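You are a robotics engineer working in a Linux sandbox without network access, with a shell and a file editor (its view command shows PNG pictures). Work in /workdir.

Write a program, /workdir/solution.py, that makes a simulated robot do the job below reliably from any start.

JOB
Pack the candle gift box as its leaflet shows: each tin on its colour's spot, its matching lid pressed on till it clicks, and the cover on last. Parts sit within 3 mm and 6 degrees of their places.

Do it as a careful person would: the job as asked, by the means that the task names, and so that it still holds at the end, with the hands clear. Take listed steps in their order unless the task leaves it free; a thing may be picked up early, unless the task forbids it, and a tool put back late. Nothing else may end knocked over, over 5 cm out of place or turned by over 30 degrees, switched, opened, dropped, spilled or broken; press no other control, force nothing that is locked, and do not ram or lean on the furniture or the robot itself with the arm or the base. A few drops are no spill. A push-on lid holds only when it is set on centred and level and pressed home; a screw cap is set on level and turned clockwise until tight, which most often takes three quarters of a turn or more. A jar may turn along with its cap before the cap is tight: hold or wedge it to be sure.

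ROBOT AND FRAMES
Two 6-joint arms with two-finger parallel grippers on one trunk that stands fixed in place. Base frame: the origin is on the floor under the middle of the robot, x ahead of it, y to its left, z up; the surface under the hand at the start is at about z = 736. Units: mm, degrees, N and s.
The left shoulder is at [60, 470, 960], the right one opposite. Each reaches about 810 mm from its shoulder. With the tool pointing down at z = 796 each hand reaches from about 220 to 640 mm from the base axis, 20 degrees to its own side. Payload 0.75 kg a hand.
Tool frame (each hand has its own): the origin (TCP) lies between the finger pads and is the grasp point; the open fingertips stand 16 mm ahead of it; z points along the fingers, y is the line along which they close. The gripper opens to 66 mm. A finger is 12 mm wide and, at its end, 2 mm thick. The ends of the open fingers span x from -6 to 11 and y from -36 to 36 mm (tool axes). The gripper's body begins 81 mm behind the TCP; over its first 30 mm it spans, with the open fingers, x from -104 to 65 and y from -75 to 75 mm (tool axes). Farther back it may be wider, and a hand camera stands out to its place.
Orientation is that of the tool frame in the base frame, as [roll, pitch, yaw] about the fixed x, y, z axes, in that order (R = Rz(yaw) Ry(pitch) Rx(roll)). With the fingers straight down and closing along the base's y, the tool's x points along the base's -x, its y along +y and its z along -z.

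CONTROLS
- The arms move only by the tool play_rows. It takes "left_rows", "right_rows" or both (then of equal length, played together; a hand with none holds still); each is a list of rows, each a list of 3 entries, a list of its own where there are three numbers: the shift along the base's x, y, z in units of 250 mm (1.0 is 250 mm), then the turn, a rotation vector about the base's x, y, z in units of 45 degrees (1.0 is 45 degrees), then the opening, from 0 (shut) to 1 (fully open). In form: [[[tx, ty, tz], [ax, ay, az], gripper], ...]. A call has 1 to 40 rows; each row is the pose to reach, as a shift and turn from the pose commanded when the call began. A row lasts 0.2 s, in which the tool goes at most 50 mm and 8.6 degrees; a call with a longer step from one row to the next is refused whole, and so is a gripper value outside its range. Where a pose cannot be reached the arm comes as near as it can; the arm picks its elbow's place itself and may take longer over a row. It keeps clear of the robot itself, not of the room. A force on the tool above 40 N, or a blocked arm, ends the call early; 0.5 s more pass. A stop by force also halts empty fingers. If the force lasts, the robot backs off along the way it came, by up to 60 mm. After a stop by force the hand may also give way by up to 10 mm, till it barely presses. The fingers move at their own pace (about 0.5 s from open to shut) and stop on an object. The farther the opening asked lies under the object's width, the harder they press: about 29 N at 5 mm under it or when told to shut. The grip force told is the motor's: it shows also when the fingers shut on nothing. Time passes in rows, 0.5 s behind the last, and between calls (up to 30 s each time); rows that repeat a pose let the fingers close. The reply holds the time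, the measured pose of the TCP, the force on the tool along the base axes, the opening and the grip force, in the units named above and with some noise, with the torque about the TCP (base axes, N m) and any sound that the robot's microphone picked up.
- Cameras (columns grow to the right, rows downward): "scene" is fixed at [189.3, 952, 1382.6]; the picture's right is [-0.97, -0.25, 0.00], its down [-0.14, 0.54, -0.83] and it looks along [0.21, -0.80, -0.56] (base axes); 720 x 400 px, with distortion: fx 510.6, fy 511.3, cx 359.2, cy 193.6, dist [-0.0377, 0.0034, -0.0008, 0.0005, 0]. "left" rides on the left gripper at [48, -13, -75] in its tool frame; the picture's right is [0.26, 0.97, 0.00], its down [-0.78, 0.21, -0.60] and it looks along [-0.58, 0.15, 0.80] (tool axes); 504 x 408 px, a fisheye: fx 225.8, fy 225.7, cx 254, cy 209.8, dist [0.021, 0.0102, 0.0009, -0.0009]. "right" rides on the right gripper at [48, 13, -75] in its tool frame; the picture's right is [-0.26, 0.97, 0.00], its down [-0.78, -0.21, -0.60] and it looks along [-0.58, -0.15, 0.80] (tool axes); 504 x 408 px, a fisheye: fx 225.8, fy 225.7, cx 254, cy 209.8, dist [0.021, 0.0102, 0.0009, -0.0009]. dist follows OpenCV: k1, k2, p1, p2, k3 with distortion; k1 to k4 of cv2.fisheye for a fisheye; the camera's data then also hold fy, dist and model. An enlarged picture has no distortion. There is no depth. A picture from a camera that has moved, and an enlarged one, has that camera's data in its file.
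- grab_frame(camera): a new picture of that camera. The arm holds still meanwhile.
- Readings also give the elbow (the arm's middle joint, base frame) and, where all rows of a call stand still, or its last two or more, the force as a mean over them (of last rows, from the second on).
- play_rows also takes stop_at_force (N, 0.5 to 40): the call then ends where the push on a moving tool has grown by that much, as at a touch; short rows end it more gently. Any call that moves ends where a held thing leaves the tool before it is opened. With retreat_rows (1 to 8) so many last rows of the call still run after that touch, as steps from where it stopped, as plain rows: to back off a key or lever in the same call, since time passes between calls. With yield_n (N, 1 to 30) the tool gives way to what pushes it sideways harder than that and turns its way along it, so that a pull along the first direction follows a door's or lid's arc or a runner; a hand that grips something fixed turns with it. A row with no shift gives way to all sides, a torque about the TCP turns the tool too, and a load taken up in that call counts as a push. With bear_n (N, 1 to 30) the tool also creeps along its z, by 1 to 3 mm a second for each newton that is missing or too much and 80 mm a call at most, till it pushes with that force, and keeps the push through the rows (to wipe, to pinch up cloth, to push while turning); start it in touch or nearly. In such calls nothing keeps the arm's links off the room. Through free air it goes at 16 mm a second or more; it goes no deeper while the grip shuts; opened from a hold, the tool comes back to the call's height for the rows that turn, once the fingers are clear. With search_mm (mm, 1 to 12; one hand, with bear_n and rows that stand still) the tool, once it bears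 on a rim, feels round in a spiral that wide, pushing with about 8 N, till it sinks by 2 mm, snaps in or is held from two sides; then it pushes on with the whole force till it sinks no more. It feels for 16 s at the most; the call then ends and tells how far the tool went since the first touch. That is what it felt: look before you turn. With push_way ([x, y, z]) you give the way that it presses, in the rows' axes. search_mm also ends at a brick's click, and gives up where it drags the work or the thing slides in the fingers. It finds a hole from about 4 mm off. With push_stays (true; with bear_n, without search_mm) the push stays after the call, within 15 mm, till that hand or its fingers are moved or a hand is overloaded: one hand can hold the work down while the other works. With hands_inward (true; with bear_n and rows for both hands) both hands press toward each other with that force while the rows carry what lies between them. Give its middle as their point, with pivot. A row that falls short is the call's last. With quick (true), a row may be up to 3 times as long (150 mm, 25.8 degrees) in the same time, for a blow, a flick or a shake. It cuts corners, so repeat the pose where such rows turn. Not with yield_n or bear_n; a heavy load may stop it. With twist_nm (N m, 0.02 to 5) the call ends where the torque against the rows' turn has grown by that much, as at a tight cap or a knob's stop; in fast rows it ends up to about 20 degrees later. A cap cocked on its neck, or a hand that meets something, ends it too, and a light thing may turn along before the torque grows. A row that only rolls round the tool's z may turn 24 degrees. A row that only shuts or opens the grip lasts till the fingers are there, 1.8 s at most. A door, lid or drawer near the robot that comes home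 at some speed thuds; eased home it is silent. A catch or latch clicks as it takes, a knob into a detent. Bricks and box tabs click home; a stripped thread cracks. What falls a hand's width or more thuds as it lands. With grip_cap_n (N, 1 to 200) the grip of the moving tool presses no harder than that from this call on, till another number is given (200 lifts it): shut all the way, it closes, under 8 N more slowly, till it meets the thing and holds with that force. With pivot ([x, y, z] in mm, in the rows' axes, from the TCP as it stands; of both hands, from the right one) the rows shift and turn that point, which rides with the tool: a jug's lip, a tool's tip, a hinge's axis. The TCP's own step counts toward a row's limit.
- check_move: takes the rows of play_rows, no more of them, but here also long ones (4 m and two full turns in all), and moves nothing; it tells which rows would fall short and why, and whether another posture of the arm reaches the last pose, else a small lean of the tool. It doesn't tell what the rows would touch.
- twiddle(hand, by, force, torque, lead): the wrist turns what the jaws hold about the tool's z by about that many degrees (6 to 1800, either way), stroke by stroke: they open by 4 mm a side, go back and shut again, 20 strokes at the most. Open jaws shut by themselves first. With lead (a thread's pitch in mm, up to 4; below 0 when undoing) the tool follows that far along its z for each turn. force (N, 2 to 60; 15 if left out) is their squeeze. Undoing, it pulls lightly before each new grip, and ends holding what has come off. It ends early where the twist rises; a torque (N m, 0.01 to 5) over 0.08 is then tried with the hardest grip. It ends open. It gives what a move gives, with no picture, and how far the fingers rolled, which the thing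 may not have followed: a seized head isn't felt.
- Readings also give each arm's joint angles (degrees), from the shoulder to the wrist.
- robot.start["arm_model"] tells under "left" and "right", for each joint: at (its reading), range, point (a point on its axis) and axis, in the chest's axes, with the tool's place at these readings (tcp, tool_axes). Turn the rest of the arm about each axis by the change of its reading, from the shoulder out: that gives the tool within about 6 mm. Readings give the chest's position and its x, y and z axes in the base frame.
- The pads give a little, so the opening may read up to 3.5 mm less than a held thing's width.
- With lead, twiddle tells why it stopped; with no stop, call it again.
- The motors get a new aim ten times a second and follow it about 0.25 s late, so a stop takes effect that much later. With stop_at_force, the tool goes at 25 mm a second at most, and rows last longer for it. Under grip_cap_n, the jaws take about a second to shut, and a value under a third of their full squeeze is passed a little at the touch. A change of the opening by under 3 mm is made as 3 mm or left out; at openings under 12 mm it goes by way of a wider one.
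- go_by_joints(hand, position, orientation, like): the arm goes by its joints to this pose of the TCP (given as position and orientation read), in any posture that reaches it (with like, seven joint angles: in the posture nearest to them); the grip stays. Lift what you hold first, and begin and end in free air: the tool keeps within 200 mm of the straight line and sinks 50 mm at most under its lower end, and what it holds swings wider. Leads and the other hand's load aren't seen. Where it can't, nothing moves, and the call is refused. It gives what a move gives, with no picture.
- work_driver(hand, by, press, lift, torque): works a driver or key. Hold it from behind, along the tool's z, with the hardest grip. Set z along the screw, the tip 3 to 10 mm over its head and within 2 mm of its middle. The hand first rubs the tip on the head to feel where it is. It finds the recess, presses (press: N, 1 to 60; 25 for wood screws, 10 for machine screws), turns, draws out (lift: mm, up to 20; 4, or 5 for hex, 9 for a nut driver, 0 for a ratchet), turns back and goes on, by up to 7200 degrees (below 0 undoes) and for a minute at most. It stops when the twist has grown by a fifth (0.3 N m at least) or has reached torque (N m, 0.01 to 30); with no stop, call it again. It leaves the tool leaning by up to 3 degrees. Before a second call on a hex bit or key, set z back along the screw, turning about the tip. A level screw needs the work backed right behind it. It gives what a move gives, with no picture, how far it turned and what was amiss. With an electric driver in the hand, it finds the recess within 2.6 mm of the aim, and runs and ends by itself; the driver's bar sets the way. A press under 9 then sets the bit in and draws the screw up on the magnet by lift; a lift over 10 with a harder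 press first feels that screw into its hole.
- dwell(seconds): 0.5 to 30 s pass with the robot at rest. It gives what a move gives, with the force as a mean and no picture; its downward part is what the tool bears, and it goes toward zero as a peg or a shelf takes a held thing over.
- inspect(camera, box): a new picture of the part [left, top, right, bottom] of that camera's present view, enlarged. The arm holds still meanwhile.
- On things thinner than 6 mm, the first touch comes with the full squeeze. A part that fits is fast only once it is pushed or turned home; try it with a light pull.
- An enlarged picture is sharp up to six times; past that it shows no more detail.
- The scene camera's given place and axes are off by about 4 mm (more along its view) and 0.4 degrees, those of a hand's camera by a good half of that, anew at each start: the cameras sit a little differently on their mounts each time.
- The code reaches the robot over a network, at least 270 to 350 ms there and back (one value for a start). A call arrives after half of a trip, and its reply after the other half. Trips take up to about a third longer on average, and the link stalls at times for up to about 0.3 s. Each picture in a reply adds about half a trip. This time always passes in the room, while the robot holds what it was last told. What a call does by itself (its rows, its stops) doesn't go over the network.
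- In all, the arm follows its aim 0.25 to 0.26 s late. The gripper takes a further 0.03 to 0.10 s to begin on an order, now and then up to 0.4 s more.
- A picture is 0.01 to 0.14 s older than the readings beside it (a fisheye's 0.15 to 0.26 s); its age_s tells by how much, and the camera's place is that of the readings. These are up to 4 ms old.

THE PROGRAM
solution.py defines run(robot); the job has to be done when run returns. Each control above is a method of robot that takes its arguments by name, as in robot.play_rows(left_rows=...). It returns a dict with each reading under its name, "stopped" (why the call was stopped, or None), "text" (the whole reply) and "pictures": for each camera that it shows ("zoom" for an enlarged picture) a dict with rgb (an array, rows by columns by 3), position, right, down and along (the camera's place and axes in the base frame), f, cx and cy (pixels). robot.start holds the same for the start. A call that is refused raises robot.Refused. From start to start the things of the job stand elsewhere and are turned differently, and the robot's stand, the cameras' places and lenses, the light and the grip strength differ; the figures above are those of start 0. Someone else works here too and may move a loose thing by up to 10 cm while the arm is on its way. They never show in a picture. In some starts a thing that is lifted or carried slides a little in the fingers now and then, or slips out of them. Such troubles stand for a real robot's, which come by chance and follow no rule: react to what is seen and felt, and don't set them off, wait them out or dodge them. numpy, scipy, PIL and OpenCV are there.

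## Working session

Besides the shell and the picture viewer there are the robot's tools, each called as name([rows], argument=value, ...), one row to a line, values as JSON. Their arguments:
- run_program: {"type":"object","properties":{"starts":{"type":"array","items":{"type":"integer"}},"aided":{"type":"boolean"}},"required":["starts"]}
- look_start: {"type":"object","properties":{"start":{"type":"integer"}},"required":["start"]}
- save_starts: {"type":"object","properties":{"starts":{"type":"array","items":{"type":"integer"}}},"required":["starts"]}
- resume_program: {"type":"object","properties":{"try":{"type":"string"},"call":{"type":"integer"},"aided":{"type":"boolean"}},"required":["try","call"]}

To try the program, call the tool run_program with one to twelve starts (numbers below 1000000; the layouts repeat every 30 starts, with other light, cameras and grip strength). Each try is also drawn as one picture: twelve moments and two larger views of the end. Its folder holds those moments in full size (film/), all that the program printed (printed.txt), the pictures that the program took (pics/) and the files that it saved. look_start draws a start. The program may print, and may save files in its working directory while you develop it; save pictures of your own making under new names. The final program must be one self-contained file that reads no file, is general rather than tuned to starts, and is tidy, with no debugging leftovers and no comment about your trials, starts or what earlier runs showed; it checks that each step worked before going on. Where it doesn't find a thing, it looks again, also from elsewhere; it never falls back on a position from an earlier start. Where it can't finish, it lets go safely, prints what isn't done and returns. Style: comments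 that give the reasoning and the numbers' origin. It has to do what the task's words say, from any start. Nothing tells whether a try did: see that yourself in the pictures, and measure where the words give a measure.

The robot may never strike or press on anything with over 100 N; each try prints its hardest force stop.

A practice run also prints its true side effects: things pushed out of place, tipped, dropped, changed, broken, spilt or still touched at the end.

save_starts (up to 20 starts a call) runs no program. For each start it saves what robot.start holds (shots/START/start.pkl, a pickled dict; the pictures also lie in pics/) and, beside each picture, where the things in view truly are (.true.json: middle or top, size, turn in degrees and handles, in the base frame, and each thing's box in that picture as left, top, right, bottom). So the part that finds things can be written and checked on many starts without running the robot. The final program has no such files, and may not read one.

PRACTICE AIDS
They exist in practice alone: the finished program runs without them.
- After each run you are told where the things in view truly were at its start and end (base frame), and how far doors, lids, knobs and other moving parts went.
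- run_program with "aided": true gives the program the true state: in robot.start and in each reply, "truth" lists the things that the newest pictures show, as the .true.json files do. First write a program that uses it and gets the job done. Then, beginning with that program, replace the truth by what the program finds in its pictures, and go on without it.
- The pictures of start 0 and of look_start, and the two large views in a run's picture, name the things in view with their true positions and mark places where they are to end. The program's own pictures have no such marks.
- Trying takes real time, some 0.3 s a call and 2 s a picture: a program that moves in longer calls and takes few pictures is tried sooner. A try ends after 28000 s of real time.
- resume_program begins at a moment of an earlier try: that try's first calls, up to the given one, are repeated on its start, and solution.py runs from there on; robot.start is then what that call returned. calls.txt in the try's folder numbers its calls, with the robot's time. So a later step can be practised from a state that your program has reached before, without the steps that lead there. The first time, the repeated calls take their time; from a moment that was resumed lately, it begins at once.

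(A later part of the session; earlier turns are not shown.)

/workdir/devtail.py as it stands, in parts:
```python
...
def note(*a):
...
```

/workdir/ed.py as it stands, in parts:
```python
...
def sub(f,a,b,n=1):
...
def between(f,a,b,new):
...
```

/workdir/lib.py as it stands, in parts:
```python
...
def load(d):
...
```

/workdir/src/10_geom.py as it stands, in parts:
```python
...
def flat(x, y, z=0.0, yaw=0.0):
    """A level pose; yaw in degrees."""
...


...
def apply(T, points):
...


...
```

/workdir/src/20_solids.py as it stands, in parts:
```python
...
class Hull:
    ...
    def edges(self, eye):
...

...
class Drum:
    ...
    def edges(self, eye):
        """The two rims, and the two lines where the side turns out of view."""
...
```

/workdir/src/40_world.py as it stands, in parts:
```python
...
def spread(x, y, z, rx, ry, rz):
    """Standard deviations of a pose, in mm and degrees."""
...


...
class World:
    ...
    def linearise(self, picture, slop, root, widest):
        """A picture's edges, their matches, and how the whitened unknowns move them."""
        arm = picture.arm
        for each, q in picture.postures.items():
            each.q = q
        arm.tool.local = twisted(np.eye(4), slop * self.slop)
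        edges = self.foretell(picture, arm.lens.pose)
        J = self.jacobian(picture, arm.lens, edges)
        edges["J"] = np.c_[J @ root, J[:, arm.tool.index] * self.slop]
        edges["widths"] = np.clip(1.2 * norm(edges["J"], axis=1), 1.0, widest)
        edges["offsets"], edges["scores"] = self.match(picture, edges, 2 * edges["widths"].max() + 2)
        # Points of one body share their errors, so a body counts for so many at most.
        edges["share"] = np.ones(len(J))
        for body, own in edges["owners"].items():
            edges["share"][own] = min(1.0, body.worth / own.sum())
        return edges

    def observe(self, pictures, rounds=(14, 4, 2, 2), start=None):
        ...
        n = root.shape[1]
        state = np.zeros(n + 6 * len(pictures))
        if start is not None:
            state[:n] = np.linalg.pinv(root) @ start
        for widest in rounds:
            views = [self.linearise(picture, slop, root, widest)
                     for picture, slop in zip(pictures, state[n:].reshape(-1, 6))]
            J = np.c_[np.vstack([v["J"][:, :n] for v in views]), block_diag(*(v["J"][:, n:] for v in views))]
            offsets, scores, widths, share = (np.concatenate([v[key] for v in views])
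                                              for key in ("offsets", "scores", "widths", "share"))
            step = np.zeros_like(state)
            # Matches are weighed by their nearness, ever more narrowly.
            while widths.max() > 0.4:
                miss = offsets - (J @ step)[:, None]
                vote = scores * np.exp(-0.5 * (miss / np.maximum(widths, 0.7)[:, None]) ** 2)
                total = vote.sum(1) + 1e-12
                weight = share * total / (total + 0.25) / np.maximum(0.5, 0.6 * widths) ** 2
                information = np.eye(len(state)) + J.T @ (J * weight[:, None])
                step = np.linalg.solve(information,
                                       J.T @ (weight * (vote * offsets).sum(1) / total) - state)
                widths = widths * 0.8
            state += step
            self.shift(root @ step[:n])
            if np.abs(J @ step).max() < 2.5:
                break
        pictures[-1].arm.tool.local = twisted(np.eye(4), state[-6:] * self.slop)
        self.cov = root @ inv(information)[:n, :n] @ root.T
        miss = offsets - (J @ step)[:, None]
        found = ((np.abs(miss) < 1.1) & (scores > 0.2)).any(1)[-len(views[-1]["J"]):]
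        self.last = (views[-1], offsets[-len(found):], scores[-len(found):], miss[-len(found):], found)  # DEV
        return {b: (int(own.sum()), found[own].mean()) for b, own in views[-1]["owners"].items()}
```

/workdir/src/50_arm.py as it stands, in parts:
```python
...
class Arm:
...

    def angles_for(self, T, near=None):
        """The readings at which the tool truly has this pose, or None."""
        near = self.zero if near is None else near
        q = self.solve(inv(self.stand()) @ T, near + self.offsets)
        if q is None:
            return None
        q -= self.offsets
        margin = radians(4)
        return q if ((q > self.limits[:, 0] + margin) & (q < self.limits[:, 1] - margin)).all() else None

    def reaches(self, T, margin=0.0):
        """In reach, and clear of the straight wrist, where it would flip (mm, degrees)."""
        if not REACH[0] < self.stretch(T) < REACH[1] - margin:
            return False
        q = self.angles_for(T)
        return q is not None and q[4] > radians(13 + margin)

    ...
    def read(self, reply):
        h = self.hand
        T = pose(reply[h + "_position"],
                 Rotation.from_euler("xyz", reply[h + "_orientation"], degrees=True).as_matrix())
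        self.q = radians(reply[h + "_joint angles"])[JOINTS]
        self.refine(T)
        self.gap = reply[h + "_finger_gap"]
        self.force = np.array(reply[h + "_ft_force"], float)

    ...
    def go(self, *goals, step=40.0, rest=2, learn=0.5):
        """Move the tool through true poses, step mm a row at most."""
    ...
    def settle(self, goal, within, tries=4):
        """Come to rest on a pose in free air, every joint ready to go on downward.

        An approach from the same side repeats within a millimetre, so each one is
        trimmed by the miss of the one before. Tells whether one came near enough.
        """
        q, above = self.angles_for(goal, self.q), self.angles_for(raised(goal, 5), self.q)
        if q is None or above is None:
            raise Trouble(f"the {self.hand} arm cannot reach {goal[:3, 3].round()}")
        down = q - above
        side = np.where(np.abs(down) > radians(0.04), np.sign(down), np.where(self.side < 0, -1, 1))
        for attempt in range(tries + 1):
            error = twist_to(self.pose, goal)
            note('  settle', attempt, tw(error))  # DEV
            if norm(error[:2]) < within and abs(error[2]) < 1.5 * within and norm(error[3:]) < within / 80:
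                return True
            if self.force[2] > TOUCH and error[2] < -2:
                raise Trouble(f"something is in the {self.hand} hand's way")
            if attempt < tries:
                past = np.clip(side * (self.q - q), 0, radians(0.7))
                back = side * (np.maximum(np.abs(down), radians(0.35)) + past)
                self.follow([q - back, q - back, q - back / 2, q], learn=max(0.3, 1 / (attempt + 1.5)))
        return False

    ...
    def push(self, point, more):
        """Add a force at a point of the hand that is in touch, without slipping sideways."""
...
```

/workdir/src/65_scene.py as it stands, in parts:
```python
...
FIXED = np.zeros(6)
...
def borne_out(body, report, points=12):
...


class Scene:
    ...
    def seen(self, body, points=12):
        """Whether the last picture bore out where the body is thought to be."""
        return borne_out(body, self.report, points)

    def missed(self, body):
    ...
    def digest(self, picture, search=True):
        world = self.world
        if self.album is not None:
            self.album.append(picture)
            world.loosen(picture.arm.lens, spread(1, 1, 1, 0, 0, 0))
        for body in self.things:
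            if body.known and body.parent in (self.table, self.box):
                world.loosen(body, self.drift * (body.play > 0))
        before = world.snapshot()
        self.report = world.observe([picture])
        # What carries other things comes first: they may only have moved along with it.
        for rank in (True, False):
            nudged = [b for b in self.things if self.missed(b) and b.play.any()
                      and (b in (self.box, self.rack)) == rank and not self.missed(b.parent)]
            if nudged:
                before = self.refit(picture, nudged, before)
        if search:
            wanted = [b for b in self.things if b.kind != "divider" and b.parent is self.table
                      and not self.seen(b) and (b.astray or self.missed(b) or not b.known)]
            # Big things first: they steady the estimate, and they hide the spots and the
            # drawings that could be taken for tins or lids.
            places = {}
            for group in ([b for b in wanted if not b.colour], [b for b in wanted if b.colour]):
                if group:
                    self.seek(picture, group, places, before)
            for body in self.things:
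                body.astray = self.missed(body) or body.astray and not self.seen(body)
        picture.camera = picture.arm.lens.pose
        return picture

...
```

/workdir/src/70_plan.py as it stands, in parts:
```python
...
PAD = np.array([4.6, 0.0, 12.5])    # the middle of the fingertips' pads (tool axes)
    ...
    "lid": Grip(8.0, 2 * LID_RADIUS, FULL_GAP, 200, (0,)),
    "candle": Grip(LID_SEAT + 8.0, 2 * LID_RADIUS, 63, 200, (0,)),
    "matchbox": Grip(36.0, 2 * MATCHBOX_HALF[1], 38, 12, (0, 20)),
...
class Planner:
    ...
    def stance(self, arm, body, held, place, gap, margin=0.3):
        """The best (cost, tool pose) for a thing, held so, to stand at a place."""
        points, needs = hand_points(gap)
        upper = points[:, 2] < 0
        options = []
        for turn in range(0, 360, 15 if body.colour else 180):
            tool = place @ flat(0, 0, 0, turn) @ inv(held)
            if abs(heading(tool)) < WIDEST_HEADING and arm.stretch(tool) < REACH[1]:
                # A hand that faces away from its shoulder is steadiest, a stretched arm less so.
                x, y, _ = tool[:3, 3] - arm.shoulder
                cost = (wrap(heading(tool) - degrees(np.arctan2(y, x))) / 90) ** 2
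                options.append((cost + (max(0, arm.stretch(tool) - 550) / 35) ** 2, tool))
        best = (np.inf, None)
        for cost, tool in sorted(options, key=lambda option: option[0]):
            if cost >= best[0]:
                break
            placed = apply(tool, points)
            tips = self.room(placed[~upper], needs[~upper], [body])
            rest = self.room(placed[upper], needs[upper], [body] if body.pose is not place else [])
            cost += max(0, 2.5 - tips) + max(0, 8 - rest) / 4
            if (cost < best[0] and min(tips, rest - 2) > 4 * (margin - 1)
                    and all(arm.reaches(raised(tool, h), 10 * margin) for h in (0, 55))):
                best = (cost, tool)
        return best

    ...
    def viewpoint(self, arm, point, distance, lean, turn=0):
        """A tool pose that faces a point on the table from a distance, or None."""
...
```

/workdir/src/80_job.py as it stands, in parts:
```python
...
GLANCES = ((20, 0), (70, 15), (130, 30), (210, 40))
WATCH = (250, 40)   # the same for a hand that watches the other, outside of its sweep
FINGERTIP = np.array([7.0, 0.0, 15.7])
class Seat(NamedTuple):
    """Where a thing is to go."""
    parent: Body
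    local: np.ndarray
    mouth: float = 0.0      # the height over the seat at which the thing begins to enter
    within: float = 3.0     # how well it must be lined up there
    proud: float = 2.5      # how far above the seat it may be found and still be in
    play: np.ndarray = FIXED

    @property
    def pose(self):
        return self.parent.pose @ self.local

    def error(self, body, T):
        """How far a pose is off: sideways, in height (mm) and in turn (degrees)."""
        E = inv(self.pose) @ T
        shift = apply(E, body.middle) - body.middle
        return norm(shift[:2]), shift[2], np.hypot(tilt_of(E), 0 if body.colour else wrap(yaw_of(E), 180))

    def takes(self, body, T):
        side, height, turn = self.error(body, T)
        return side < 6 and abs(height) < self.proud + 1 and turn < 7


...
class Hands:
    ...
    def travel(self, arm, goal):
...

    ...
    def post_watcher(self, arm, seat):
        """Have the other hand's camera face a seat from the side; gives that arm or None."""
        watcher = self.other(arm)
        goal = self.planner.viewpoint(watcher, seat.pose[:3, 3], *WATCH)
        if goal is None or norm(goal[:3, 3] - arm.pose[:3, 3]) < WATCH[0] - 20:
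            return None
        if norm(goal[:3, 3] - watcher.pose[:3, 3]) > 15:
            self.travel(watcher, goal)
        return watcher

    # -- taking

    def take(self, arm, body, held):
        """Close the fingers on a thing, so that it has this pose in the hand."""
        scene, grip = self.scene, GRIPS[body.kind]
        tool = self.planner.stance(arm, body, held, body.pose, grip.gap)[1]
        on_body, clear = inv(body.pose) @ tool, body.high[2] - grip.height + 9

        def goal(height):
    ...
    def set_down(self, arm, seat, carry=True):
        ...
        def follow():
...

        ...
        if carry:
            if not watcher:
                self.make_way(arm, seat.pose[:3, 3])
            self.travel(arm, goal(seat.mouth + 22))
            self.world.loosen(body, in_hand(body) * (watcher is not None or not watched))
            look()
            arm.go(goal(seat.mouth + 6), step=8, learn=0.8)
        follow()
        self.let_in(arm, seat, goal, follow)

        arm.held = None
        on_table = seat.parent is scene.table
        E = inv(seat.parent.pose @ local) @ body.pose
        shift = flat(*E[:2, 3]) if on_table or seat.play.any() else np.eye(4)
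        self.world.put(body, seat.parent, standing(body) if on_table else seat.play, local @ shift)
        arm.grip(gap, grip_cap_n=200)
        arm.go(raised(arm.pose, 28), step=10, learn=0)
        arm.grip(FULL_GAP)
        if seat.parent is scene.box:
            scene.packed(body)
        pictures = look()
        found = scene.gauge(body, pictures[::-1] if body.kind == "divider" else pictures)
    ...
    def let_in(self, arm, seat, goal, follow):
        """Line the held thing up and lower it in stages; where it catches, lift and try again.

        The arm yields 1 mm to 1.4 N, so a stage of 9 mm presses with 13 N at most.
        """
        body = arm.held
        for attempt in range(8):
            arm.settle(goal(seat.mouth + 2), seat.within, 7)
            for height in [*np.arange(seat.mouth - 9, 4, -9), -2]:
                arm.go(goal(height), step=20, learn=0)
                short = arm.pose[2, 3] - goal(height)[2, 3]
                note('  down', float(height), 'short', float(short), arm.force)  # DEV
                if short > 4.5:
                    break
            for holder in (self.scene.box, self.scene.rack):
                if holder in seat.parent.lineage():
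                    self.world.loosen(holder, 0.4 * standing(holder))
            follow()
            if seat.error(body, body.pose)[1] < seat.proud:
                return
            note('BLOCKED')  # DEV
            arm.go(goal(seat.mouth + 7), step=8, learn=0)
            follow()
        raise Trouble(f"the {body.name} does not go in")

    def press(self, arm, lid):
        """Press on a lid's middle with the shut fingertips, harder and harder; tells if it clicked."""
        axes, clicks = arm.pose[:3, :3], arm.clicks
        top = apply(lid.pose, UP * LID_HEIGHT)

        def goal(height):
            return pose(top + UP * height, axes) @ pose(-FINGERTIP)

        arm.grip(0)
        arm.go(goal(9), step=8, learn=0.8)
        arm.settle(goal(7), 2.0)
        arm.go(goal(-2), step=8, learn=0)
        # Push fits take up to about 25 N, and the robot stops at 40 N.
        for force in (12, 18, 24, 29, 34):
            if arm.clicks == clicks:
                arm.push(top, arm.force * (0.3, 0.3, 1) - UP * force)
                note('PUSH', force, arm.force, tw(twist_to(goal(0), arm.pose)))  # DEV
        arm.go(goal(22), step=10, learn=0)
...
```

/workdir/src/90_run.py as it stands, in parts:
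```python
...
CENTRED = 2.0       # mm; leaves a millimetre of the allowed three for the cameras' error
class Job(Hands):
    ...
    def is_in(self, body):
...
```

```bash
cd /workdir && cat src/90_run.py devtail.py build.py ed.py n.sh tr.py lib.py ov.py rp.py
```

```text
# ---------------------------------------------------------------- the job

TURNS = 10          # actions spent on one part before the job is given up
CENTRED = 2.0       # mm; leaves a millimetre of the allowed three for the cameras' error


class Job(Hands):
    """Works through the leaflet, always at the first step that is not seen to be done."""

    def __init__(self, robot):
        super().__init__(robot)
        scene, box, depth = self.scene, self.scene.box, BOX_RIM - BOX_FLOOR
        places = [flat(WELL_MIDDLE, 0, BOX_FLOOR)] + [flat(x, 0, BOX_FLOOR, 90) for x in CROSSINGS]
        # How well each is lined up is about half of its clearance.
        self.seats = {d: Seat(box, T, depth, 0.8) for d, T in zip(scene.dividers, places)}
        for c, tin in scene.tins.items():
            self.seats[tin] = Seat(box, flat(*SPOTS[c], BOX_FLOOR), depth, 1.1, play=spread(1.2, 1.2, 0, 0, 0, 0))
        for c, lid in scene.lids.items():
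            # An unpressed lid rests up to 4 mm high.
            self.seats[lid] = Seat(scene.tins[c], flat(0, 0, LID_SEAT + 1), TIN_TOP - LID_SEAT, 0.9, 4.5)
        self.seats[scene.matchbox] = Seat(box, flat(np.mean(POCKET_X), 0, BOX_FLOOR, 90), depth, 1.1,
                                          play=spread(1.5, 1, 0, 0, 0, 0.8))
        self.seats[scene.cover] = Seat(box, flat(0, 0, COVER_SEAT), 32, 1.0, play=spread(0.8, 0.8, 0, 0, 0, 0.5))
        self.turns = dict.fromkeys([*self.seats, None], 0)
        self.centrings = dict.fromkeys(self.seats, 0)

    def is_in(self, body):
        return body.parent is self.seats[body].parent

    def is_done(self, body):
        if body.kind == "lid":
            return body not in self.scene.things
        allowed = CENTRED if self.centrings[body] < 2 else 3.0
        return self.is_in(body) and self.seats[body].error(body, body.pose)[0] < allowed

    def to_do(self):
        return [body for body in self.seats if not self.is_done(body)]

    def take_stock(self):
        """Find whatever is missing. A part that lies in its seat belongs to it."""
        scene = self.scene
        for body in scene.things:
            if not body.known or body.astray:
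                self.find(body)
        for body, seat in self.seats.items():
            if body.parent is scene.table and seat.takes(body, body.pose):
                E = inv(seat.pose) @ body.pose
                self.world.put(body, seat.parent, seat.play, seat.local @ flat(*E[:2, 3] * seat.play.any()))
                if seat.parent is scene.box:
                    scene.packed(body)

    def bring(self, body):
        """Move a part to its seat, or to where the other arm can take it on."""
        seat, planner = self.seats[body], self.planner
        cost, arm, held = planner.choose(body, body.pose, seat.pose)
        note('MOVE', body.name, cost, arm.hand, held is not None and 180 - tilt_of(held))  # DEV
        # Passing a thing on is a second handling, so it must be well worth it.
        if cost > 6 and body.kind != "divider":
            relayed, giver, first, place = planner.relay(body, seat.pose)
            note('relay', relayed, place is not None and (giver.hand, place[:2, 3], 180 - tilt_of(first)))  # DEV
            if relayed + 2 < cost:
                arm, held, seat = giver, first, Seat(self.scene.table, inv(self.scene.table.pose) @ place)
        if held is None:
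            raise Trouble(f"no arm can bring the {body.name} to its place")
        clicks = arm.clicks
        self.take(arm, body, held)
        self.set_down(arm, seat)
        if body.kind == "lid" and self.is_in(body):
            if arm.clicks == clicks and not self.press(arm, body):
                raise Trouble(f"the {body.name} did not click")
            self.scene.closed(seat.parent, body)
            self.world.loosen(seat.parent, seat.parent.play)
            self.scene.look(arm)
            note('closed', self.scene.report.get(seat.parent), np.array(self.seats[seat.parent].error(seat.parent, seat.parent.pose)))  # DEV

    def centre(self, body):
        """Shift a part to the middle of its compartment without taking it out."""
        seat = self.seats[body]
        note('CENTRE', body.name, seat.error(body, body.pose)[0])  # DEV
        self.centrings[body] += 1
        _, arm, held = self.planner.choose(body, body.pose, seat.pose)
        if held is None:
            raise Trouble(f"no hand gets at the {body.name}")
        self.take(arm, body, held)
        self.set_down(arm, seat._replace(mouth=0, within=0.8), carry=False)

    def advance(self, body):
        if self.is_in(body) and body.kind != "lid":
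            return self.centre(body)
        if body is self.scene.cover:
            # The last chance to see the contents.
            for turn in (25, -25):
                self.glance(self.scene.box.pose[:3, 3], turn)
            if self.to_do() != [body] or any(b.astray for b in self.scene.things):
                return None
        return self.bring(body)

    def spare_seat(self, arm):
        """Somewhere to put a held thing aside."""
        scene, body = self.scene, arm.held
        if body.kind == "divider":
            return Seat(scene.rack, flat(0, RACK_SLOTS[scene.dividers.index(body)], RACK_FLOOR), 9, 0.8)
        for place in itertools.islice(self.planner.free_places(body, self.arms.values()), 0, None, 4):
            if self.planner.stance(arm, body, body.local, place, FULL_GAP, 1.0)[1] is not None:
                return Seat(scene.table, inv(scene.table.pose) @ place)
        raise Trouble(f"there is no room for the {body.name}")

    def recover(self):
        """Get both hands empty and into free air."""
        for arm in self.arms.values():
            if arm.held and not arm.holds():
                self.unseat(arm.held)
                arm.held = None
            if not arm.held and arm.opening == 0:
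                arm.grip(arm.gap + LET_GO + 2, grip_cap_n=200)
            if arm.stopped or arm.pose[2, 3] < self.scene.table.local[2, 3] + BOW_TOP:
                arm.back_off(35)
        for arm in self.arms.values():
            if arm.held:
                self.set_down(arm, self.spare_seat(arm))

    def work(self):
        self.survey()
        troubled = False
        while True:
            body = None
            try:
                if troubled:
                    self.recover()
                troubled = False
                self.take_stock()
                if not len(self.planner.ground):
                    self.planner.map_table()
                    self.scene.leaflet.worth = 0
                if not self.to_do():
                    return
                body = self.to_do()[0]
                self.advance(body)
            except Trouble as trouble:
                note('TROUBLE', trouble)  # DEV
                print(f"Setback: {trouble}")
                troubled = True
            self.turns[body] += 1
            if self.turns[body] >= (TURNS if body else 3):
                return

    def finish(self):
        try:
            self.recover()
            for arm in self.arms.values():
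                self.park(arm)
        except Trouble as trouble:
            print(f"Could not clear the hands: {trouble}")
        left = self.to_do()
        print("Not done: " + ", ".join(body.name for body in left) if left else "The gift box is packed.")


def run(robot):
    job = Job(robot)
    try:
        job.work()
    except Trouble as trouble:
        print(f"Could not look over the table: {trouble}")
    job.finish()
import re,pickle,time,traceback
np.set_printoptions(suppress=True,precision=2,linewidth=200,legacy="1.25")
LOG=[];DEV={'t':0,'truth':{},'n':0,'save':True,'out':[]}
def note(*a):
    DEV['out'].append(f"[{len(LOG)-1} {DEV['t']:.0f}s] "+' '.join(f'{x:.2f}' if isinstance(x,float) else re.sub(r'(\.\d\d)\d+',r'\1',re.sub(r' +',' ',str(x))) for x in a))
    if not DEV['save']: print(DEV['out'][-1])
def tw(t): return np.r_[t[:3],degrees(t[3:])]
def tname(n): return {'teal gift box':'box','teal box cover':'cover','long matchbox':'matchbox'}.get(n) or n.replace('candle ','').replace('tin lid','lid')
class Logged:
    def __init__(s,robot):
        s.r=robot;s.start=robot.start;s.Refused=robot.Refused;LOG.append(('start',{},robot.start));s.see(robot.start)
    def see(s,r):
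        DEV['t']=r.get('t',DEV['t'])
        for t in r.get('truth') or []: DEV['truth'][tname(t['name'])]=t
    def __getattr__(s,n):
        def f(**k):
            try: r=getattr(s.r,n)(**k)
            except s.Refused as e:
                LOG.append((n,k,str(e)));note('REFUSED',e);raise
            LOG.append((n,k,r));s.see(r)
            if n not in('grab_frame','inspect'):
                x=[l for l in r['text'].split('\n') if not l.startswith(('t:','left_','right_','chest','left joints','right joints','stops so far','stopped'))]
                if x: note('TEXT',x)
            return r
        return f
def overlay(pic,W,sc=2):
    im=cv2.resize(pic.rgb.astype(np.uint8),None,fx=sc,fy=sc,interpolation=cv2.INTER_CUBIC)
    if hasattr(W,'last'):
        e,off,s,miss,found=W.last
        for p,f in zip(e['pixels']+e['across']*(off-miss)[:,:1],found): cv2.circle(im,tuple(((p+.5)*sc-.5).round().astype(int)),1,(0,255,0) if f else(255,0,0),-1)
    return im
_digest=Scene.digest
def digest(S,pic,search=True):
    arm=pic.arm;t0=time.time();L=arm.tool.pose;_digest(S,pic,search);tr=DEV['truth'];DEV['S']=S
    im=overlay(pic,S.world);DEV.setdefault('ov',{})[len(LOG)-1]=cv2.imencode('.jpg',im[...,::-1])[1]
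    er={b.name:apply(b.pose,b.middle*(0,0,1))[:2]-tr[b.name]['centre'][:2] for b in S.things if b.known and b.name in tr and S.seen(b)}
    x=''
    if er and 'box' in tr:
        E=np.array(list(er.values()));x=f"err {np.median(E,0).round(1)} spread {norm(E-np.median(E,0),axis=1).max():.1f} dz {S.table.local[2,3]-tr['box']['foot_top_z'][0]:.1f}"
    note('  look',arm.hand,f'{time.time()-t0:.1f}s jump',tw(twist_to(L,arm.tool.pose)).round(1),x,'missed',[(b.name,S.report[b][0],round(S.report[b][1],2).item()) for b in S.things if S.missed(b)],*(['unknown',u] if (u:=[b.name for b in S.things if not b.known]) else []))
    return pic
Scene.digest=digest
def verdict():
    """worst true offsets of the parts in the box frame, each from the last picture that showed it with the box"""
    rel={}
    for n,k,r in LOG:
        tr=isinstance(r,dict) and r['pictures'] and r.get('truth') or []
        b=[t for t in tr if t['name']=='teal gift box']
        if not b: continue
        b=b[0];B=flat(*b['centre'][:2],b['foot_top_z'][0],b['yaw'])
        for t in tr:
            n=tname(t['name']);p=apply(inv(B),t['centre']);c=n.split()[0]
            w=(*SPOTS[c],24 if 'tin' in n else 40) if c in SPOTS and n.split()[-1] in('tin','lid') else {'matchbox':(91,0,24),'cover':(0,0,44),'long divider':(-13.5,0,17)}.get(n)
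            if n=='short divider' and norm(p[:2])<70: n+=str(int(p[0]>-13));w=(CROSSINGS[p[0]<-13 and 1 or 0],0,17)
            if w: rel[n]=(round(norm(p-w),1),t['tilt'])
    if rel: print('TRUE',len(rel),sorted(rel.items(),key=lambda x:-x[1][0])[:3],'tilt',max(v[1] for v in rel.values()))
    o='\n'.join(DEV['out']);print({k:o.count('] '+k) for k in('BLOCKED','CENTRE','FIND','REFIT','relay')})
_run=run
def run(robot):
    try: _run(Logged(robot))
    except Exception: note(traceback.format_exc());print(traceback.format_exc()[-200:])
    finally:
        try: verdict()
        except Exception: print(traceback.format_exc()[-200:])
        if DEV['save']:
            open('notes.txt','w').write('\n'.join(DEV['out'])+'\n');pickle.dump(DEV.get('ov'),open('ov.pkl','wb'))
            for n,k,r in LOG:
                if isinstance(r,dict):
                    for p in r['pictures'].values(): p['rgb']=None
            pickle.dump(LOG,open('log.pkl','wb'))
"""python build.py [final | extra dev files...]"""
import sys,glob,re
final=sys.argv[1:]==['final']
t='\n\n\n'.join(open(f).read().strip('\n') for f in sorted(glob.glob('/workdir/src/*.py')))+'\n'
if final: t=''.join(l for l in t.splitlines(True) if '# DEV' not in l)
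else: t+=''.join('\n\n'+open(f).read() for f in sys.argv[1:]+['/workdir/devtail.py'])
open('/workdir/solution.py','w').write(t)
import re
def sub(f,a,b,n=1):
    t=open('/workdir/src/'+f).read();assert t.count(a)>=1,(f,a);assert n==0 or t.count(a)==n,(f,a,t.count(a));open('/workdir/src/'+f,'w').write(t.replace(a,b))
def between(f,a,b,new):
    t=open('/workdir/src/'+f).read();i=t.index(a);j=t.index(b,i) if b else len(t);open('/workdir/src/'+f,'w').write(t[:i]+new+t[j:])
# n.sh RUN from to [grep -v pattern]
awk -v a=$2 -v b=$3 '{n=substr($1,2)+0} n>=a&&n<=b' runs/$1/notes.txt | grep -v "${4:-] *look}" | sed 's/ [0-9]*s\]/]/; s/ \+/ /g; s/\[ /[/g; s/ \]/]/g; s/\(\.[0-9]\)[0-9]\([] ]\)/\1\2/g' | cut -c1-${5:-170}
"""tr.py RUN: true offsets of tins from their spots whenever they change, with the note tags of that call"""
from lib import *
for run in sys.argv[1:]:
    L=pickle.load(open(f'runs/{run}/log.pkl','rb'));tags={}
    for l in open(f'runs/{run}/notes.txt'):
        if l[0]=='[': tags.setdefault(int(l[1:].split()[0]),[]).append(l.split(']',1)[1].split()[0])
    last={};out={c:[] for c in COLOURS}
    for i,(n,k,r) in enumerate(L):
        tr=isinstance(r,dict) and r.get('truth') or [];b=[t for t in tr if t['name']=='teal gift box']
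        if not b: continue
        b=b[0];B=flat(*b['centre'][:2],b['foot_top_z'][0],b['yaw'])
        for t in tr:
            c=t['name'].split()[0]
            if t['name'].endswith('candle tin'):
                p=apply(inv(B),t['centre'])-(*SPOTS[c],24)
                if norm(p)<5.5 and p[2]<1 and (c not in last or norm(p-last[c])>1.3):
                    rows=k.get('left_rows') or k.get('right_rows')
                    last[c]=p;out[c].append(f"{i}:{p[0]:.1f},{p[1]:.1f}({'/'.join(x for x in tags.get(i,[]) if x!='look')}{'' if not rows else ' g%.1f dz%.0f'%(rows[-1][2],rows[-1][0][2]*250)})")
    print(run)
    for c in COLOURS: print(' ',c,*out[c])
import os;os.environ['OPENBLAS_NUM_THREADS']='1'
import pickle,time,json,glob,sys
for f in sorted(glob.glob('/workdir/src/*.py')): exec(compile(open(f).read(),f,'exec'))
if 'run' not in globals(): run=None
exec(compile(open('/workdir/devtail.py').read(),'/workdir/devtail.py','exec'));DEV['save']=False
cv2.setNumThreads(1)
from mont import mont
def load(d):
    d=glob.glob(f'/workdir/runs/{d}')[0];L=pickle.load(open(d+'/log.pkl','rb'));fs=sorted(glob.glob(d+'/pics/*.png'),key=lambda f:int(os.path.basename(f).split('_')[0]))
    rest=iter(f for f in fs if not os.path.basename(f).startswith('000_'))
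    for i,(n,k,r) in enumerate(L):
        if isinstance(r,dict):
            for c,p in r['pictures'].items(): p['rgb']=cv2.imread(f'{d}/pics/000_{c}.png' if i==0 else next(rest))[...,::-1].copy()
    return L
class Replay:
    class Refused(Exception): pass
    def __init__(s,L): s.L=L;s.start=L[0][2];s.i=0
    def __getattr__(s,n):
        def f(**k):
            s.i+=1;assert s.L[s.i][0]==n,(s.i,n);return s.L[s.i][2]
        return f
import sys,pickle,cv2
from mont import mont
O=pickle.load(open(f'runs/{sys.argv[1]}/ov.pkl','rb'));k=[int(a) for a in sys.argv[2:]]
n=len(k);mont([cv2.imdecode(O[i],1)[...,::-1].copy() for i in k],'tmp/v.png',1 if n==1 else 2 if n<5 else 3,scale=1 if n==1 else .75 if n<5 else .55)
"""rp.py RUN...: replay the run's own solution.py, saving the state of all bodies at each look to RUN/states.pkl"""
import sys,pickle,multiprocessing as mp
import lib
def one(run):
    G={'__name__':'sol'};exec(open(f'runs/{run}/solution.py').read(),G);L=lib.load(run);R=lib.Replay(L);ST={};d=G['Scene'].digest
    def digest(S,pic,search=True):
        r=d(S,pic,search);ST[R.i]=dict(hand=pic.arm.hand,camera=pic.camera,tool=pic.arm.tool.pose,gap=pic.arm.gap,table=S.table.local,things={b.name:(b.kind,b.parent.name,b.pose,S.report.get(b)) for b in S.things if b.known});return r
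    G['Scene'].digest=digest;G['print']=lambda *a:None
    try: G['_run'](G['Logged'](R))
    except Exception as e: print('diverged',run,repr(e))
    pickle.dump(ST,open(f'runs/{run}/states.pkl','wb'));return len(ST)
if __name__=='__main__':
    with mp.Pool(2) as P: print(P.map(one,sys.argv[1:]))
```

```bash
cd /workdir && for s in 2 4 9; do awk '/MOVE .* lid/{f=1} /MOVE matchbox/{f=0} f' runs/011_start$s/notes.txt | grep -E "down|PUSH|placed|BLOCKED" | sed 's/ [0-9]*s\]/]/; s/ \+/ /g' | head -22 | cut -c1-110; echo; done; python - <<'E'
import pickle
L=pickle.load(open('runs/011_start2/log.pkl','rb'))
print(L[0][2]['arm_model']['left']['range'])
print(L[100][2]['truth'][0])
print([t['name'] for t in L[0][2]['truth']])
E
```

```text
[411] down -2.00 short 2.81 [ 0.8 -0.4 3.6]
[416] placed orange lid [0. 0. 0.]
[422] PUSH 12 [-5.2 3. 15.1] [ 2.56 -0.54 0.8 -0.33 -0.25 0.05]
[423] PUSH 18 [-0.9 0.6 16.3] [ 2.26 -0.56 0.32 -0.43 0.04 0.09]
[424] PUSH 24 [ 0.1 -1.4 22.6] [ 2.36 0.04 -0.08 -0.35 0.1 -0.01]
[443] down -2.00 short 2.62 [-1.4 1.5 3.3]
[448] placed orange tin [2.96 0. 0. ]
[471] down -2.00 short 2.77 [-0.5 0.7 4.9]
[476] placed blue lid [0. 0. 0.]
[481] PUSH 12 [-2.3 0.8 13.1] [-0.16 -1.43 0.76 -0.16 -0.07 -0.26]
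[482] PUSH 18 [-1.8 -0.2 16.6] [-0.46 -0.93 -0.25 -0.08 -0.01 -0.16]
[501] down -2.00 short 2.79 [0.3 0.2 6.4]
[506] placed green lid [0. 0. 0.]
[510] PUSH 12 [ 0.9 0.1 12.6] [ 0.54 -0.62 0.46 -0.14 -0.31 -0.15]
[511] PUSH 18 [ 0.4 1. 13.5] [ 0.54 -0.72 -0.64 -0.18 -0.22 -0.05]
[525] down -2.00 short 2.41 [-1.3 1.7 7.4]
[530] placed green tin [0.35 0. 0. ]
[556] down -2.00 short 1.85 [ 0.2 -2. 8.2]
[561] placed yellow lid [0.41 0. 0. ]
[575] down -2.00 short 2.32 [-1.4 2.3 5.8]
[580] placed blue tin [1.09 0. 0. ]
[600] down -2.00 short 5.35 [-1.1 1. 5. ]

[393] down -2.00 short 1.97 [-0.3 0.4 4.5]
[398] placed orange lid [0. 0. 0.]
[402] PUSH 12 [-1.6 2.6 11.7] [ 0.05 0.42 0.21 -0.16 0.2 0.16]
[403] PUSH 18 [-0.3 1.3 18.1] [-0.22 0.56 -0.86 0.13 0.3 0.26]
[422] down -2.00 short 2.50 [-0.7 -0.4 4.1]
[427] placed blue lid [0. 0. 0.]
[431] PUSH 12 [ 0.1 1.2 15.3] [ 0.88 -1.11 0.34 -0.38 -0.49 -0.17]
[432] PUSH 18 [-0.5 1.1 16. ] [ 0.77 -1.31 0.24 -0.44 -0.41 -0.19]
[433] PUSH 24 [ 0.7 -0.5 22.7] [ 0.58 -0.79 -0.94 -0.22 -0.37 -0.27]
[450] down -2.00 short 1.57 [-0.1 1.1 5.8]
[455] placed blue tin [1.05 0. 0. ]
[471] down -2.00 short 2.28 [ 0.4 -0.4 5.3]
[476] placed green lid [0. 0. 0.]
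[480] PUSH 12 [ 0.2 -0.7 13.7] [ 1.01 -0.7 -0.08 -0.1 -0.37 -0.35]
[481] PUSH 18 [-0.9 0. 16.5] [ 0.52 -0.69 -0.97 -0. -0.33 -0.45]
[494] down -2.00 short 2.46 [-2. 1.2 6.9]
[499] placed green tin [1.15 0. 0. ]
[516] down -2.00 short 2.54 [ 0.2 -0.3 3.5]
[521] placed yellow lid [0. 0. 0.]
[525] PUSH 12 [-0.5 0.8 10.3] [ 1.32 -1.19 0.63 -0.14 -0.49 0.01]
[526] PUSH 18 [-1.2 0.3 17.6] [ 1.01 -0.97 -0.68 0.02 -0.26 -0.2 ]
[548] down -2.00 short 2.18 [-0.3 -0.2 4.2]

[369] down -2.00 short 2.50 [-0.5 1.6 3.7]
[374] placed orange lid [ 0. -0. 0.]
[380] PUSH 12 [-1.5 1.1 12.5] [ 0.93 -0.45 1.24 -0.47 -0.2 0.04]
[381] PUSH 18 [ 1.1 -0.7 15.9] [ 0.73 -0.25 -0.07 -0.44 -0.07 0.1 ]
[397] down -2.00 short 2.81 [-0.9 2. 5.6]
[402] placed blue lid [0. 0. 0.]
[407] PUSH 12 [ 0.3 0.1 11.9] [ 2. -1.28 0.99 -0.26 -0.3 0. ]
[408] PUSH 18 [ 0.2 -0.5 16.7] [ 1.5 -1.08 -0.11 -0.12 -0.28 0.12]
[422] down -2.00 short 2.37 [ 2.3 -1.6 10. ]
[427] placed orange tin [1.21 0. 0. ]
[443] down -2.00 short 2.86 [0.1 0.5 6. ]
[448] placed green lid [ 0. -0. 0.]
[452] PUSH 12 [-1.1 -0.7 13.3] [ 0.55 -0.69 0.57 -0.09 -0.24 0.17]
[453] PUSH 18 [-0.8 0.2 15.9] [ 0.05 -0.79 -0.43 -0.15 -0.16 0.17]
[480] down -2.00 short 2.44 [-0.9 0.8 2.9]
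[485] placed yellow lid [ 0. -0. 0.]
[489] PUSH 12 [-0.6 0.8 11.6] [ 1.22 -1.02 1.74 -0.29 -0.37 0.2 ]
[490] PUSH 18 [-2. 1.4 17. ] [ 1.02 -0.72 0.74 -0.14 -0.31 0.22]
[504] down -2.00 short 2.15 [-0.3 0.2 3.4]
[509] placed green tin [0.19 0. 0. ]
[520] down -2.00 short 2.75 [-1.8 1.3 4. ]
[525] placed yellow tin [1.35 0. 0. ]

[[-175.0, 175.0], [-104.0, 70.0], [0.0, 0.0], [2.0, 178.0], [-175.0, 175.0], [-105.0, 126.0], [-175.0, 175.0]]
{'name': 'teal gift box', 'centre': [460.0, 146.0, 752.0], 'size': [212.0, 125.0, 33.0], 'yaw': -94.0, 'tilt': 0, 'foot_top_z': [736.0, 769.0]}
['teal gift box', 'long divider', 'short divider', 'short divider', 'purple candle tin', 'pink candle tin', 'yellow candle tin', 'green candle tin', 'blue candle tin', 'orange candle tin', 'long matchbox', 'teal box cover', 'purple tin lid', 'pink tin lid', 'yellow tin lid', 'green tin lid']
```

```bash
cd /workdir && cp -r src tmp/src_011 && python - <<'E'
from ed import *
# --- 2. tolerance grows as things get nearer
sub('40_world.py','''        edges["widths"] = np.clip(1.2 * norm(edges["J"], axis=1), 1.0, widest)
''','''        # An edge may miss by 0.8 px, and by the 0.4 mm that the models may be wrong.
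        edges["slack"] = 0.8 + 0.4 * picture.focal[0] / norm(edges["points"] - arm.lens.pose[:3, 3], axis=1)
        edges["widths"] = np.clip(1.2 * norm(edges["J"], axis=1), 1.0, widest)
''')
sub('40_world.py','''            offsets, scores, widths, share = (np.concatenate([v[key] for v in views])
                                              for key in ("offsets", "scores", "widths", "share"))''','''            offsets, scores, widths, share, slack = (np.concatenate([v[key] for v in views])
                                                     for key in ("offsets", "scores", "widths", "share", "slack"))''')
sub('40_world.py','np.maximum(widths, 0.7)[:, None]','np.maximum(widths, 0.6 * slack)[:, None]')
sub('40_world.py','np.maximum(0.5, 0.6 * widths) ** 2','np.maximum(0.42 * slack, 0.6 * widths) ** 2')
sub('40_world.py','(np.abs(miss) < 1.1)','(np.abs(miss) < slack[:, None])')
sub('65_scene.py','''        return borne_out(body, self.report, points)
''','''        return borne_out(body, self.report, points) or any(
            borne_out(tin, self.report, 25) for tin in self.tins.values() if tin.parent is body)
''')
# --- 4. margin on the joints' stops
sub('50_arm.py','''    def angles_for(self, T, near=None):''','''    def angles_for(self, T, near=None, margin=0.0):''')
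sub('50_arm.py','''        margin = radians(4)
''','''        margin = radians(2 + margin)
''')
sub('50_arm.py','''        q = self.angles_for(T)
        return q is not None and q[4]''','''        q = self.angles_for(T, margin=1.5 + 0.3 * margin)
        return q is not None and q[4]''')
sub('50_arm.py','radians(0.35)) + past','radians(0.25)) + past')
sub('70_plan.py','2 * LID_RADIUS, 63,','2 * LID_RADIUS, 60,')
sub('70_plan.py','[body] if body.pose is not place else [])','[body])')
sub('70_plan.py','> 4 * (margin - 1)','> 3 * margin - 4')
# --- 3. watcher
sub('80_job.py','WATCH = (250, 40)   #','WATCHES = ((250, 40), (250, 30), (250, 20), (310, 40), (310, 28), (370, 40))   #')
between('80_job.py','        goal = self.planner.viewpoint(watcher','    # -- taking','''        for distance, lean in WATCHES:
            goal = self.planner.viewpoint(watcher, seat.pose[:3, 3], distance, lean)
            if goal is not None and norm(goal[:3, 3] - arm.pose[:3, 3]) > 230:
                if norm(goal[:3, 3] - watcher.pose[:3, 3]) > 15:
                    self.travel(watcher, goal)
                return watcher
        return None

''')
# --- 1. gentler placing
sub('80_job.py','''    play: np.ndarray = FIXED
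''','''    play: np.ndarray = FIXED
    middle: tuple = None    # where in the box it is to be centred, if nothing guides it there
''')
sub('80_job.py','''        shift = apply(E, body.middle) - body.middle
''','''        shift = apply(T, body.middle) - apply(self.pose, body.middle)
''')
sub('80_job.py','''        self.let_in(arm, seat, goal, follow)
''','''        self.let_in(arm, seat, goal, follow)
        if seat.middle:
            self.true_up(arm, seat, goal, follow)
''')
sub('80_job.py','''[*np.arange(seat.mouth - 9, 4, -9), -2]:''','''[*np.arange(seat.mouth - 9, 4, -9), 0.7 if seat.middle else -1.5]:''')
sub('80_job.py','''                if short > 4.5:
''','''                if short > 7 or short > 4 and arm.force[2] > 4.5:
''')
sub('80_job.py','''                    break
            for holder in''','''                    break
            else:
                if arm.pose[2, 3] - goal(0)[2, 3] > 2:
                    arm.push(apply(arm.pose, PAD), -4 * UP)
                    note('  shove', arm.pose[2, 3] - goal(0)[2, 3], arm.force)  # DEV
            for holder in''')
sub('80_job.py','''    def press(self, arm, lid):''','''    def true_up(self, arm, seat, goal, follow):
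        """Shift a thing that is in, and still held, to the middle of its compartment."""
        body, box = arm.held, self.scene.box

        def offset(T):
            return np.r_[(apply(box.pose, (*seat.middle, 0)) - T[:3, 3])[:2], 0]

        for _ in range(4):
            note('  true', offset(body.pose))  # DEV
            if norm(offset(body.pose)) < 1.1:
                return
            arm.settle(pose(offset(seat.pose)) @ goal(0.7), 0.9)
            if body.kind == "lid":      # it takes its tin along
                seat.parent.local = flat(*(inv(box.pose) @ body.pose)[:2, 3], BOX_FLOOR)
            follow()

    def press(self, arm, lid):''')
sub('80_job.py','''        arm.go(goal(9), step=8, learn=0.8)
        arm.settle(goal(7), 2.0)
        arm.go(goal(-2), step=8, learn=0)
''','''        arm.go(goal(8), step=8, learn=0.8)
        arm.settle(goal(3), 1.5)
''')
sub('80_job.py','(12, 18, 24, 29, 34)','(7, 12, 18, 24, 29, 34)')
between('90_run.py','        self.seats = {d:','        self.seats[scene.cover]','''        self.seats = {d: Seat(box, T, depth, 0.8, play=spread(0.5, 0.3, 0, 0.6, 0, 0.15))
                      for d, T in zip(scene.dividers, places)}
        for c, tin in scene.tins.items():
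            self.seats[tin] = Seat(box, flat(*SPOTS[c], BOX_FLOOR), depth, 1.1,
                                   play=spread(1.2, 1.2, 0, 0, 0, 0), middle=SPOTS[c])
        for c, lid in scene.lids.items():
            # An unpressed lid rests 1.5 mm high.
            self.seats[lid] = Seat(scene.tins[c], flat(0, 0, LID_SEAT + 1.5), TIN_TOP - LID_SEAT, 0.9, 4.0,
                                   middle=SPOTS[c])
        pocket = (np.mean(POCKET_X), 0)
        self.seats[scene.matchbox] = Seat(box, flat(*pocket, BOX_FLOOR, 90), depth, 1.1,
                                          play=spread(1.5, 1, 0, 0, 0, 0.8), middle=pocket)
''')
E
cat > ev.py <<'E'
"""ev.py RUNGLOB: outside events in the truth: things that moved while not near a hand, and drops"""
import sys,glob,pickle,numpy as np
for d in sorted(glob.glob('/workdir/runs/'+sys.argv[1])):
    L=pickle.load(open(d+'/log.pkl','rb'));last={};out=[]
    for i,(n,k,r) in enumerate(L):
        if not isinstance(r,dict): continue
        if r.get('stopped') and 'left the tool' in r['stopped']: out.append(f'{i}:DROP')
        H=[np.array(r[h+'_position']) for h in('left','right')]
        for t in r.get('truth') or []:
            nm=t['name'];c=np.array(t['centre']);near=min(np.linalg.norm(c-h) for h in H)<60
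            if nm=='short divider': continue
            if nm in last:
                c0,n0,i0,y0=last[nm];dd=np.linalg.norm(c-c0)
                if dd>5 and not near and (not n0 or out and out[-1].endswith('DROP') and i-int(out[-1].split(':')[0])<3) and not 'divider' in nm: out.append(f"{i0}-{i}:{nm.replace('candle ','')} {dd:.0f}mm tilt{t['tilt']} turn{(t.get('yaw') or 0)-(y0 or 0):.0f}")
            last[nm]=(c,near,i,t.get('yaw'))
    print(d.split('/')[-1],'; '.join(out[:9]))
E
python ev.py '01[01]_*'; python build.py; python -c "import solution"
```

```text
Traceback (most recent call last):
  File "/workdir/ev.py", line 8, in <module>
    H=[np.array(r[h+'_position']) for h in('left','right')]
                ~^^^^^^^^^^^^^^^
KeyError: 'left_position'
```

```bash
cd /workdir && python - <<'E'
from ed import *
sub('80_job.py','if on_table or seat.play.any() else','if on_table or seat.middle else')
sub('90_run.py','* seat.play.any()))','* bool(seat.middle)))')
sub('90_run.py','''        return self.is_in(body) and self.seats[body].error(body, body.pose)[0] < allowed''','''        return self.is_in(body) and (not seat.middle or seat.error(body, body.pose)[0] < allowed)''')
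sub('90_run.py','''        allowed = CENTRED if''','''        seat, allowed = self.seats[body], CENTRED if''')
sub('65_scene.py','body.parent in (self.table, self.box):','body.parent in (self.table, self.box) and body.kind != "divider":')
E
sed -i "s/for h in('left','right')\]/for h in('left','right') if h+'_position' in r] or H/" ev.py; python ev.py '01[01]_*'; python build.py; python -c "import solution"
```

```text
010_start0 
010_start1 26-27:teal box cover 31mm tilt0 turn0; 378:DROP; 377-378:pink tin 105mm tilt90 turn37; 377-378:pink tin lid 16mm tilt0 turn-7
010_start2 148:DROP
010_start4 
010_start8 327-328:purple tin 15mm tilt7 turn0; 327-328:pink tin 12mm tilt7 turn0; 327-328:yellow tin 9mm tilt7 turn0; 327-328:green tin 21mm tilt7 turn0; 327-328:orange tin 15mm tilt7 turn0; 328-329:purple tin 14mm tilt0 turn0; 328-329:pink tin 11mm tilt0 turn-1; 328-329:yellow tin 9mm tilt0 turn-3; 328-329:green tin 21mm tilt0 turn-4
010_start9 156:DROP; 155-156:green tin 28mm tilt0 turn1
011_start1 251:DROP; 250-251:yellow tin 27mm tilt0 turn0; 376:DROP; 375-376:pink tin 69mm tilt90 turn237
011_start2 
011_start4 185-186:yellow tin 82mm tilt0 turn-4
011_start9 
```

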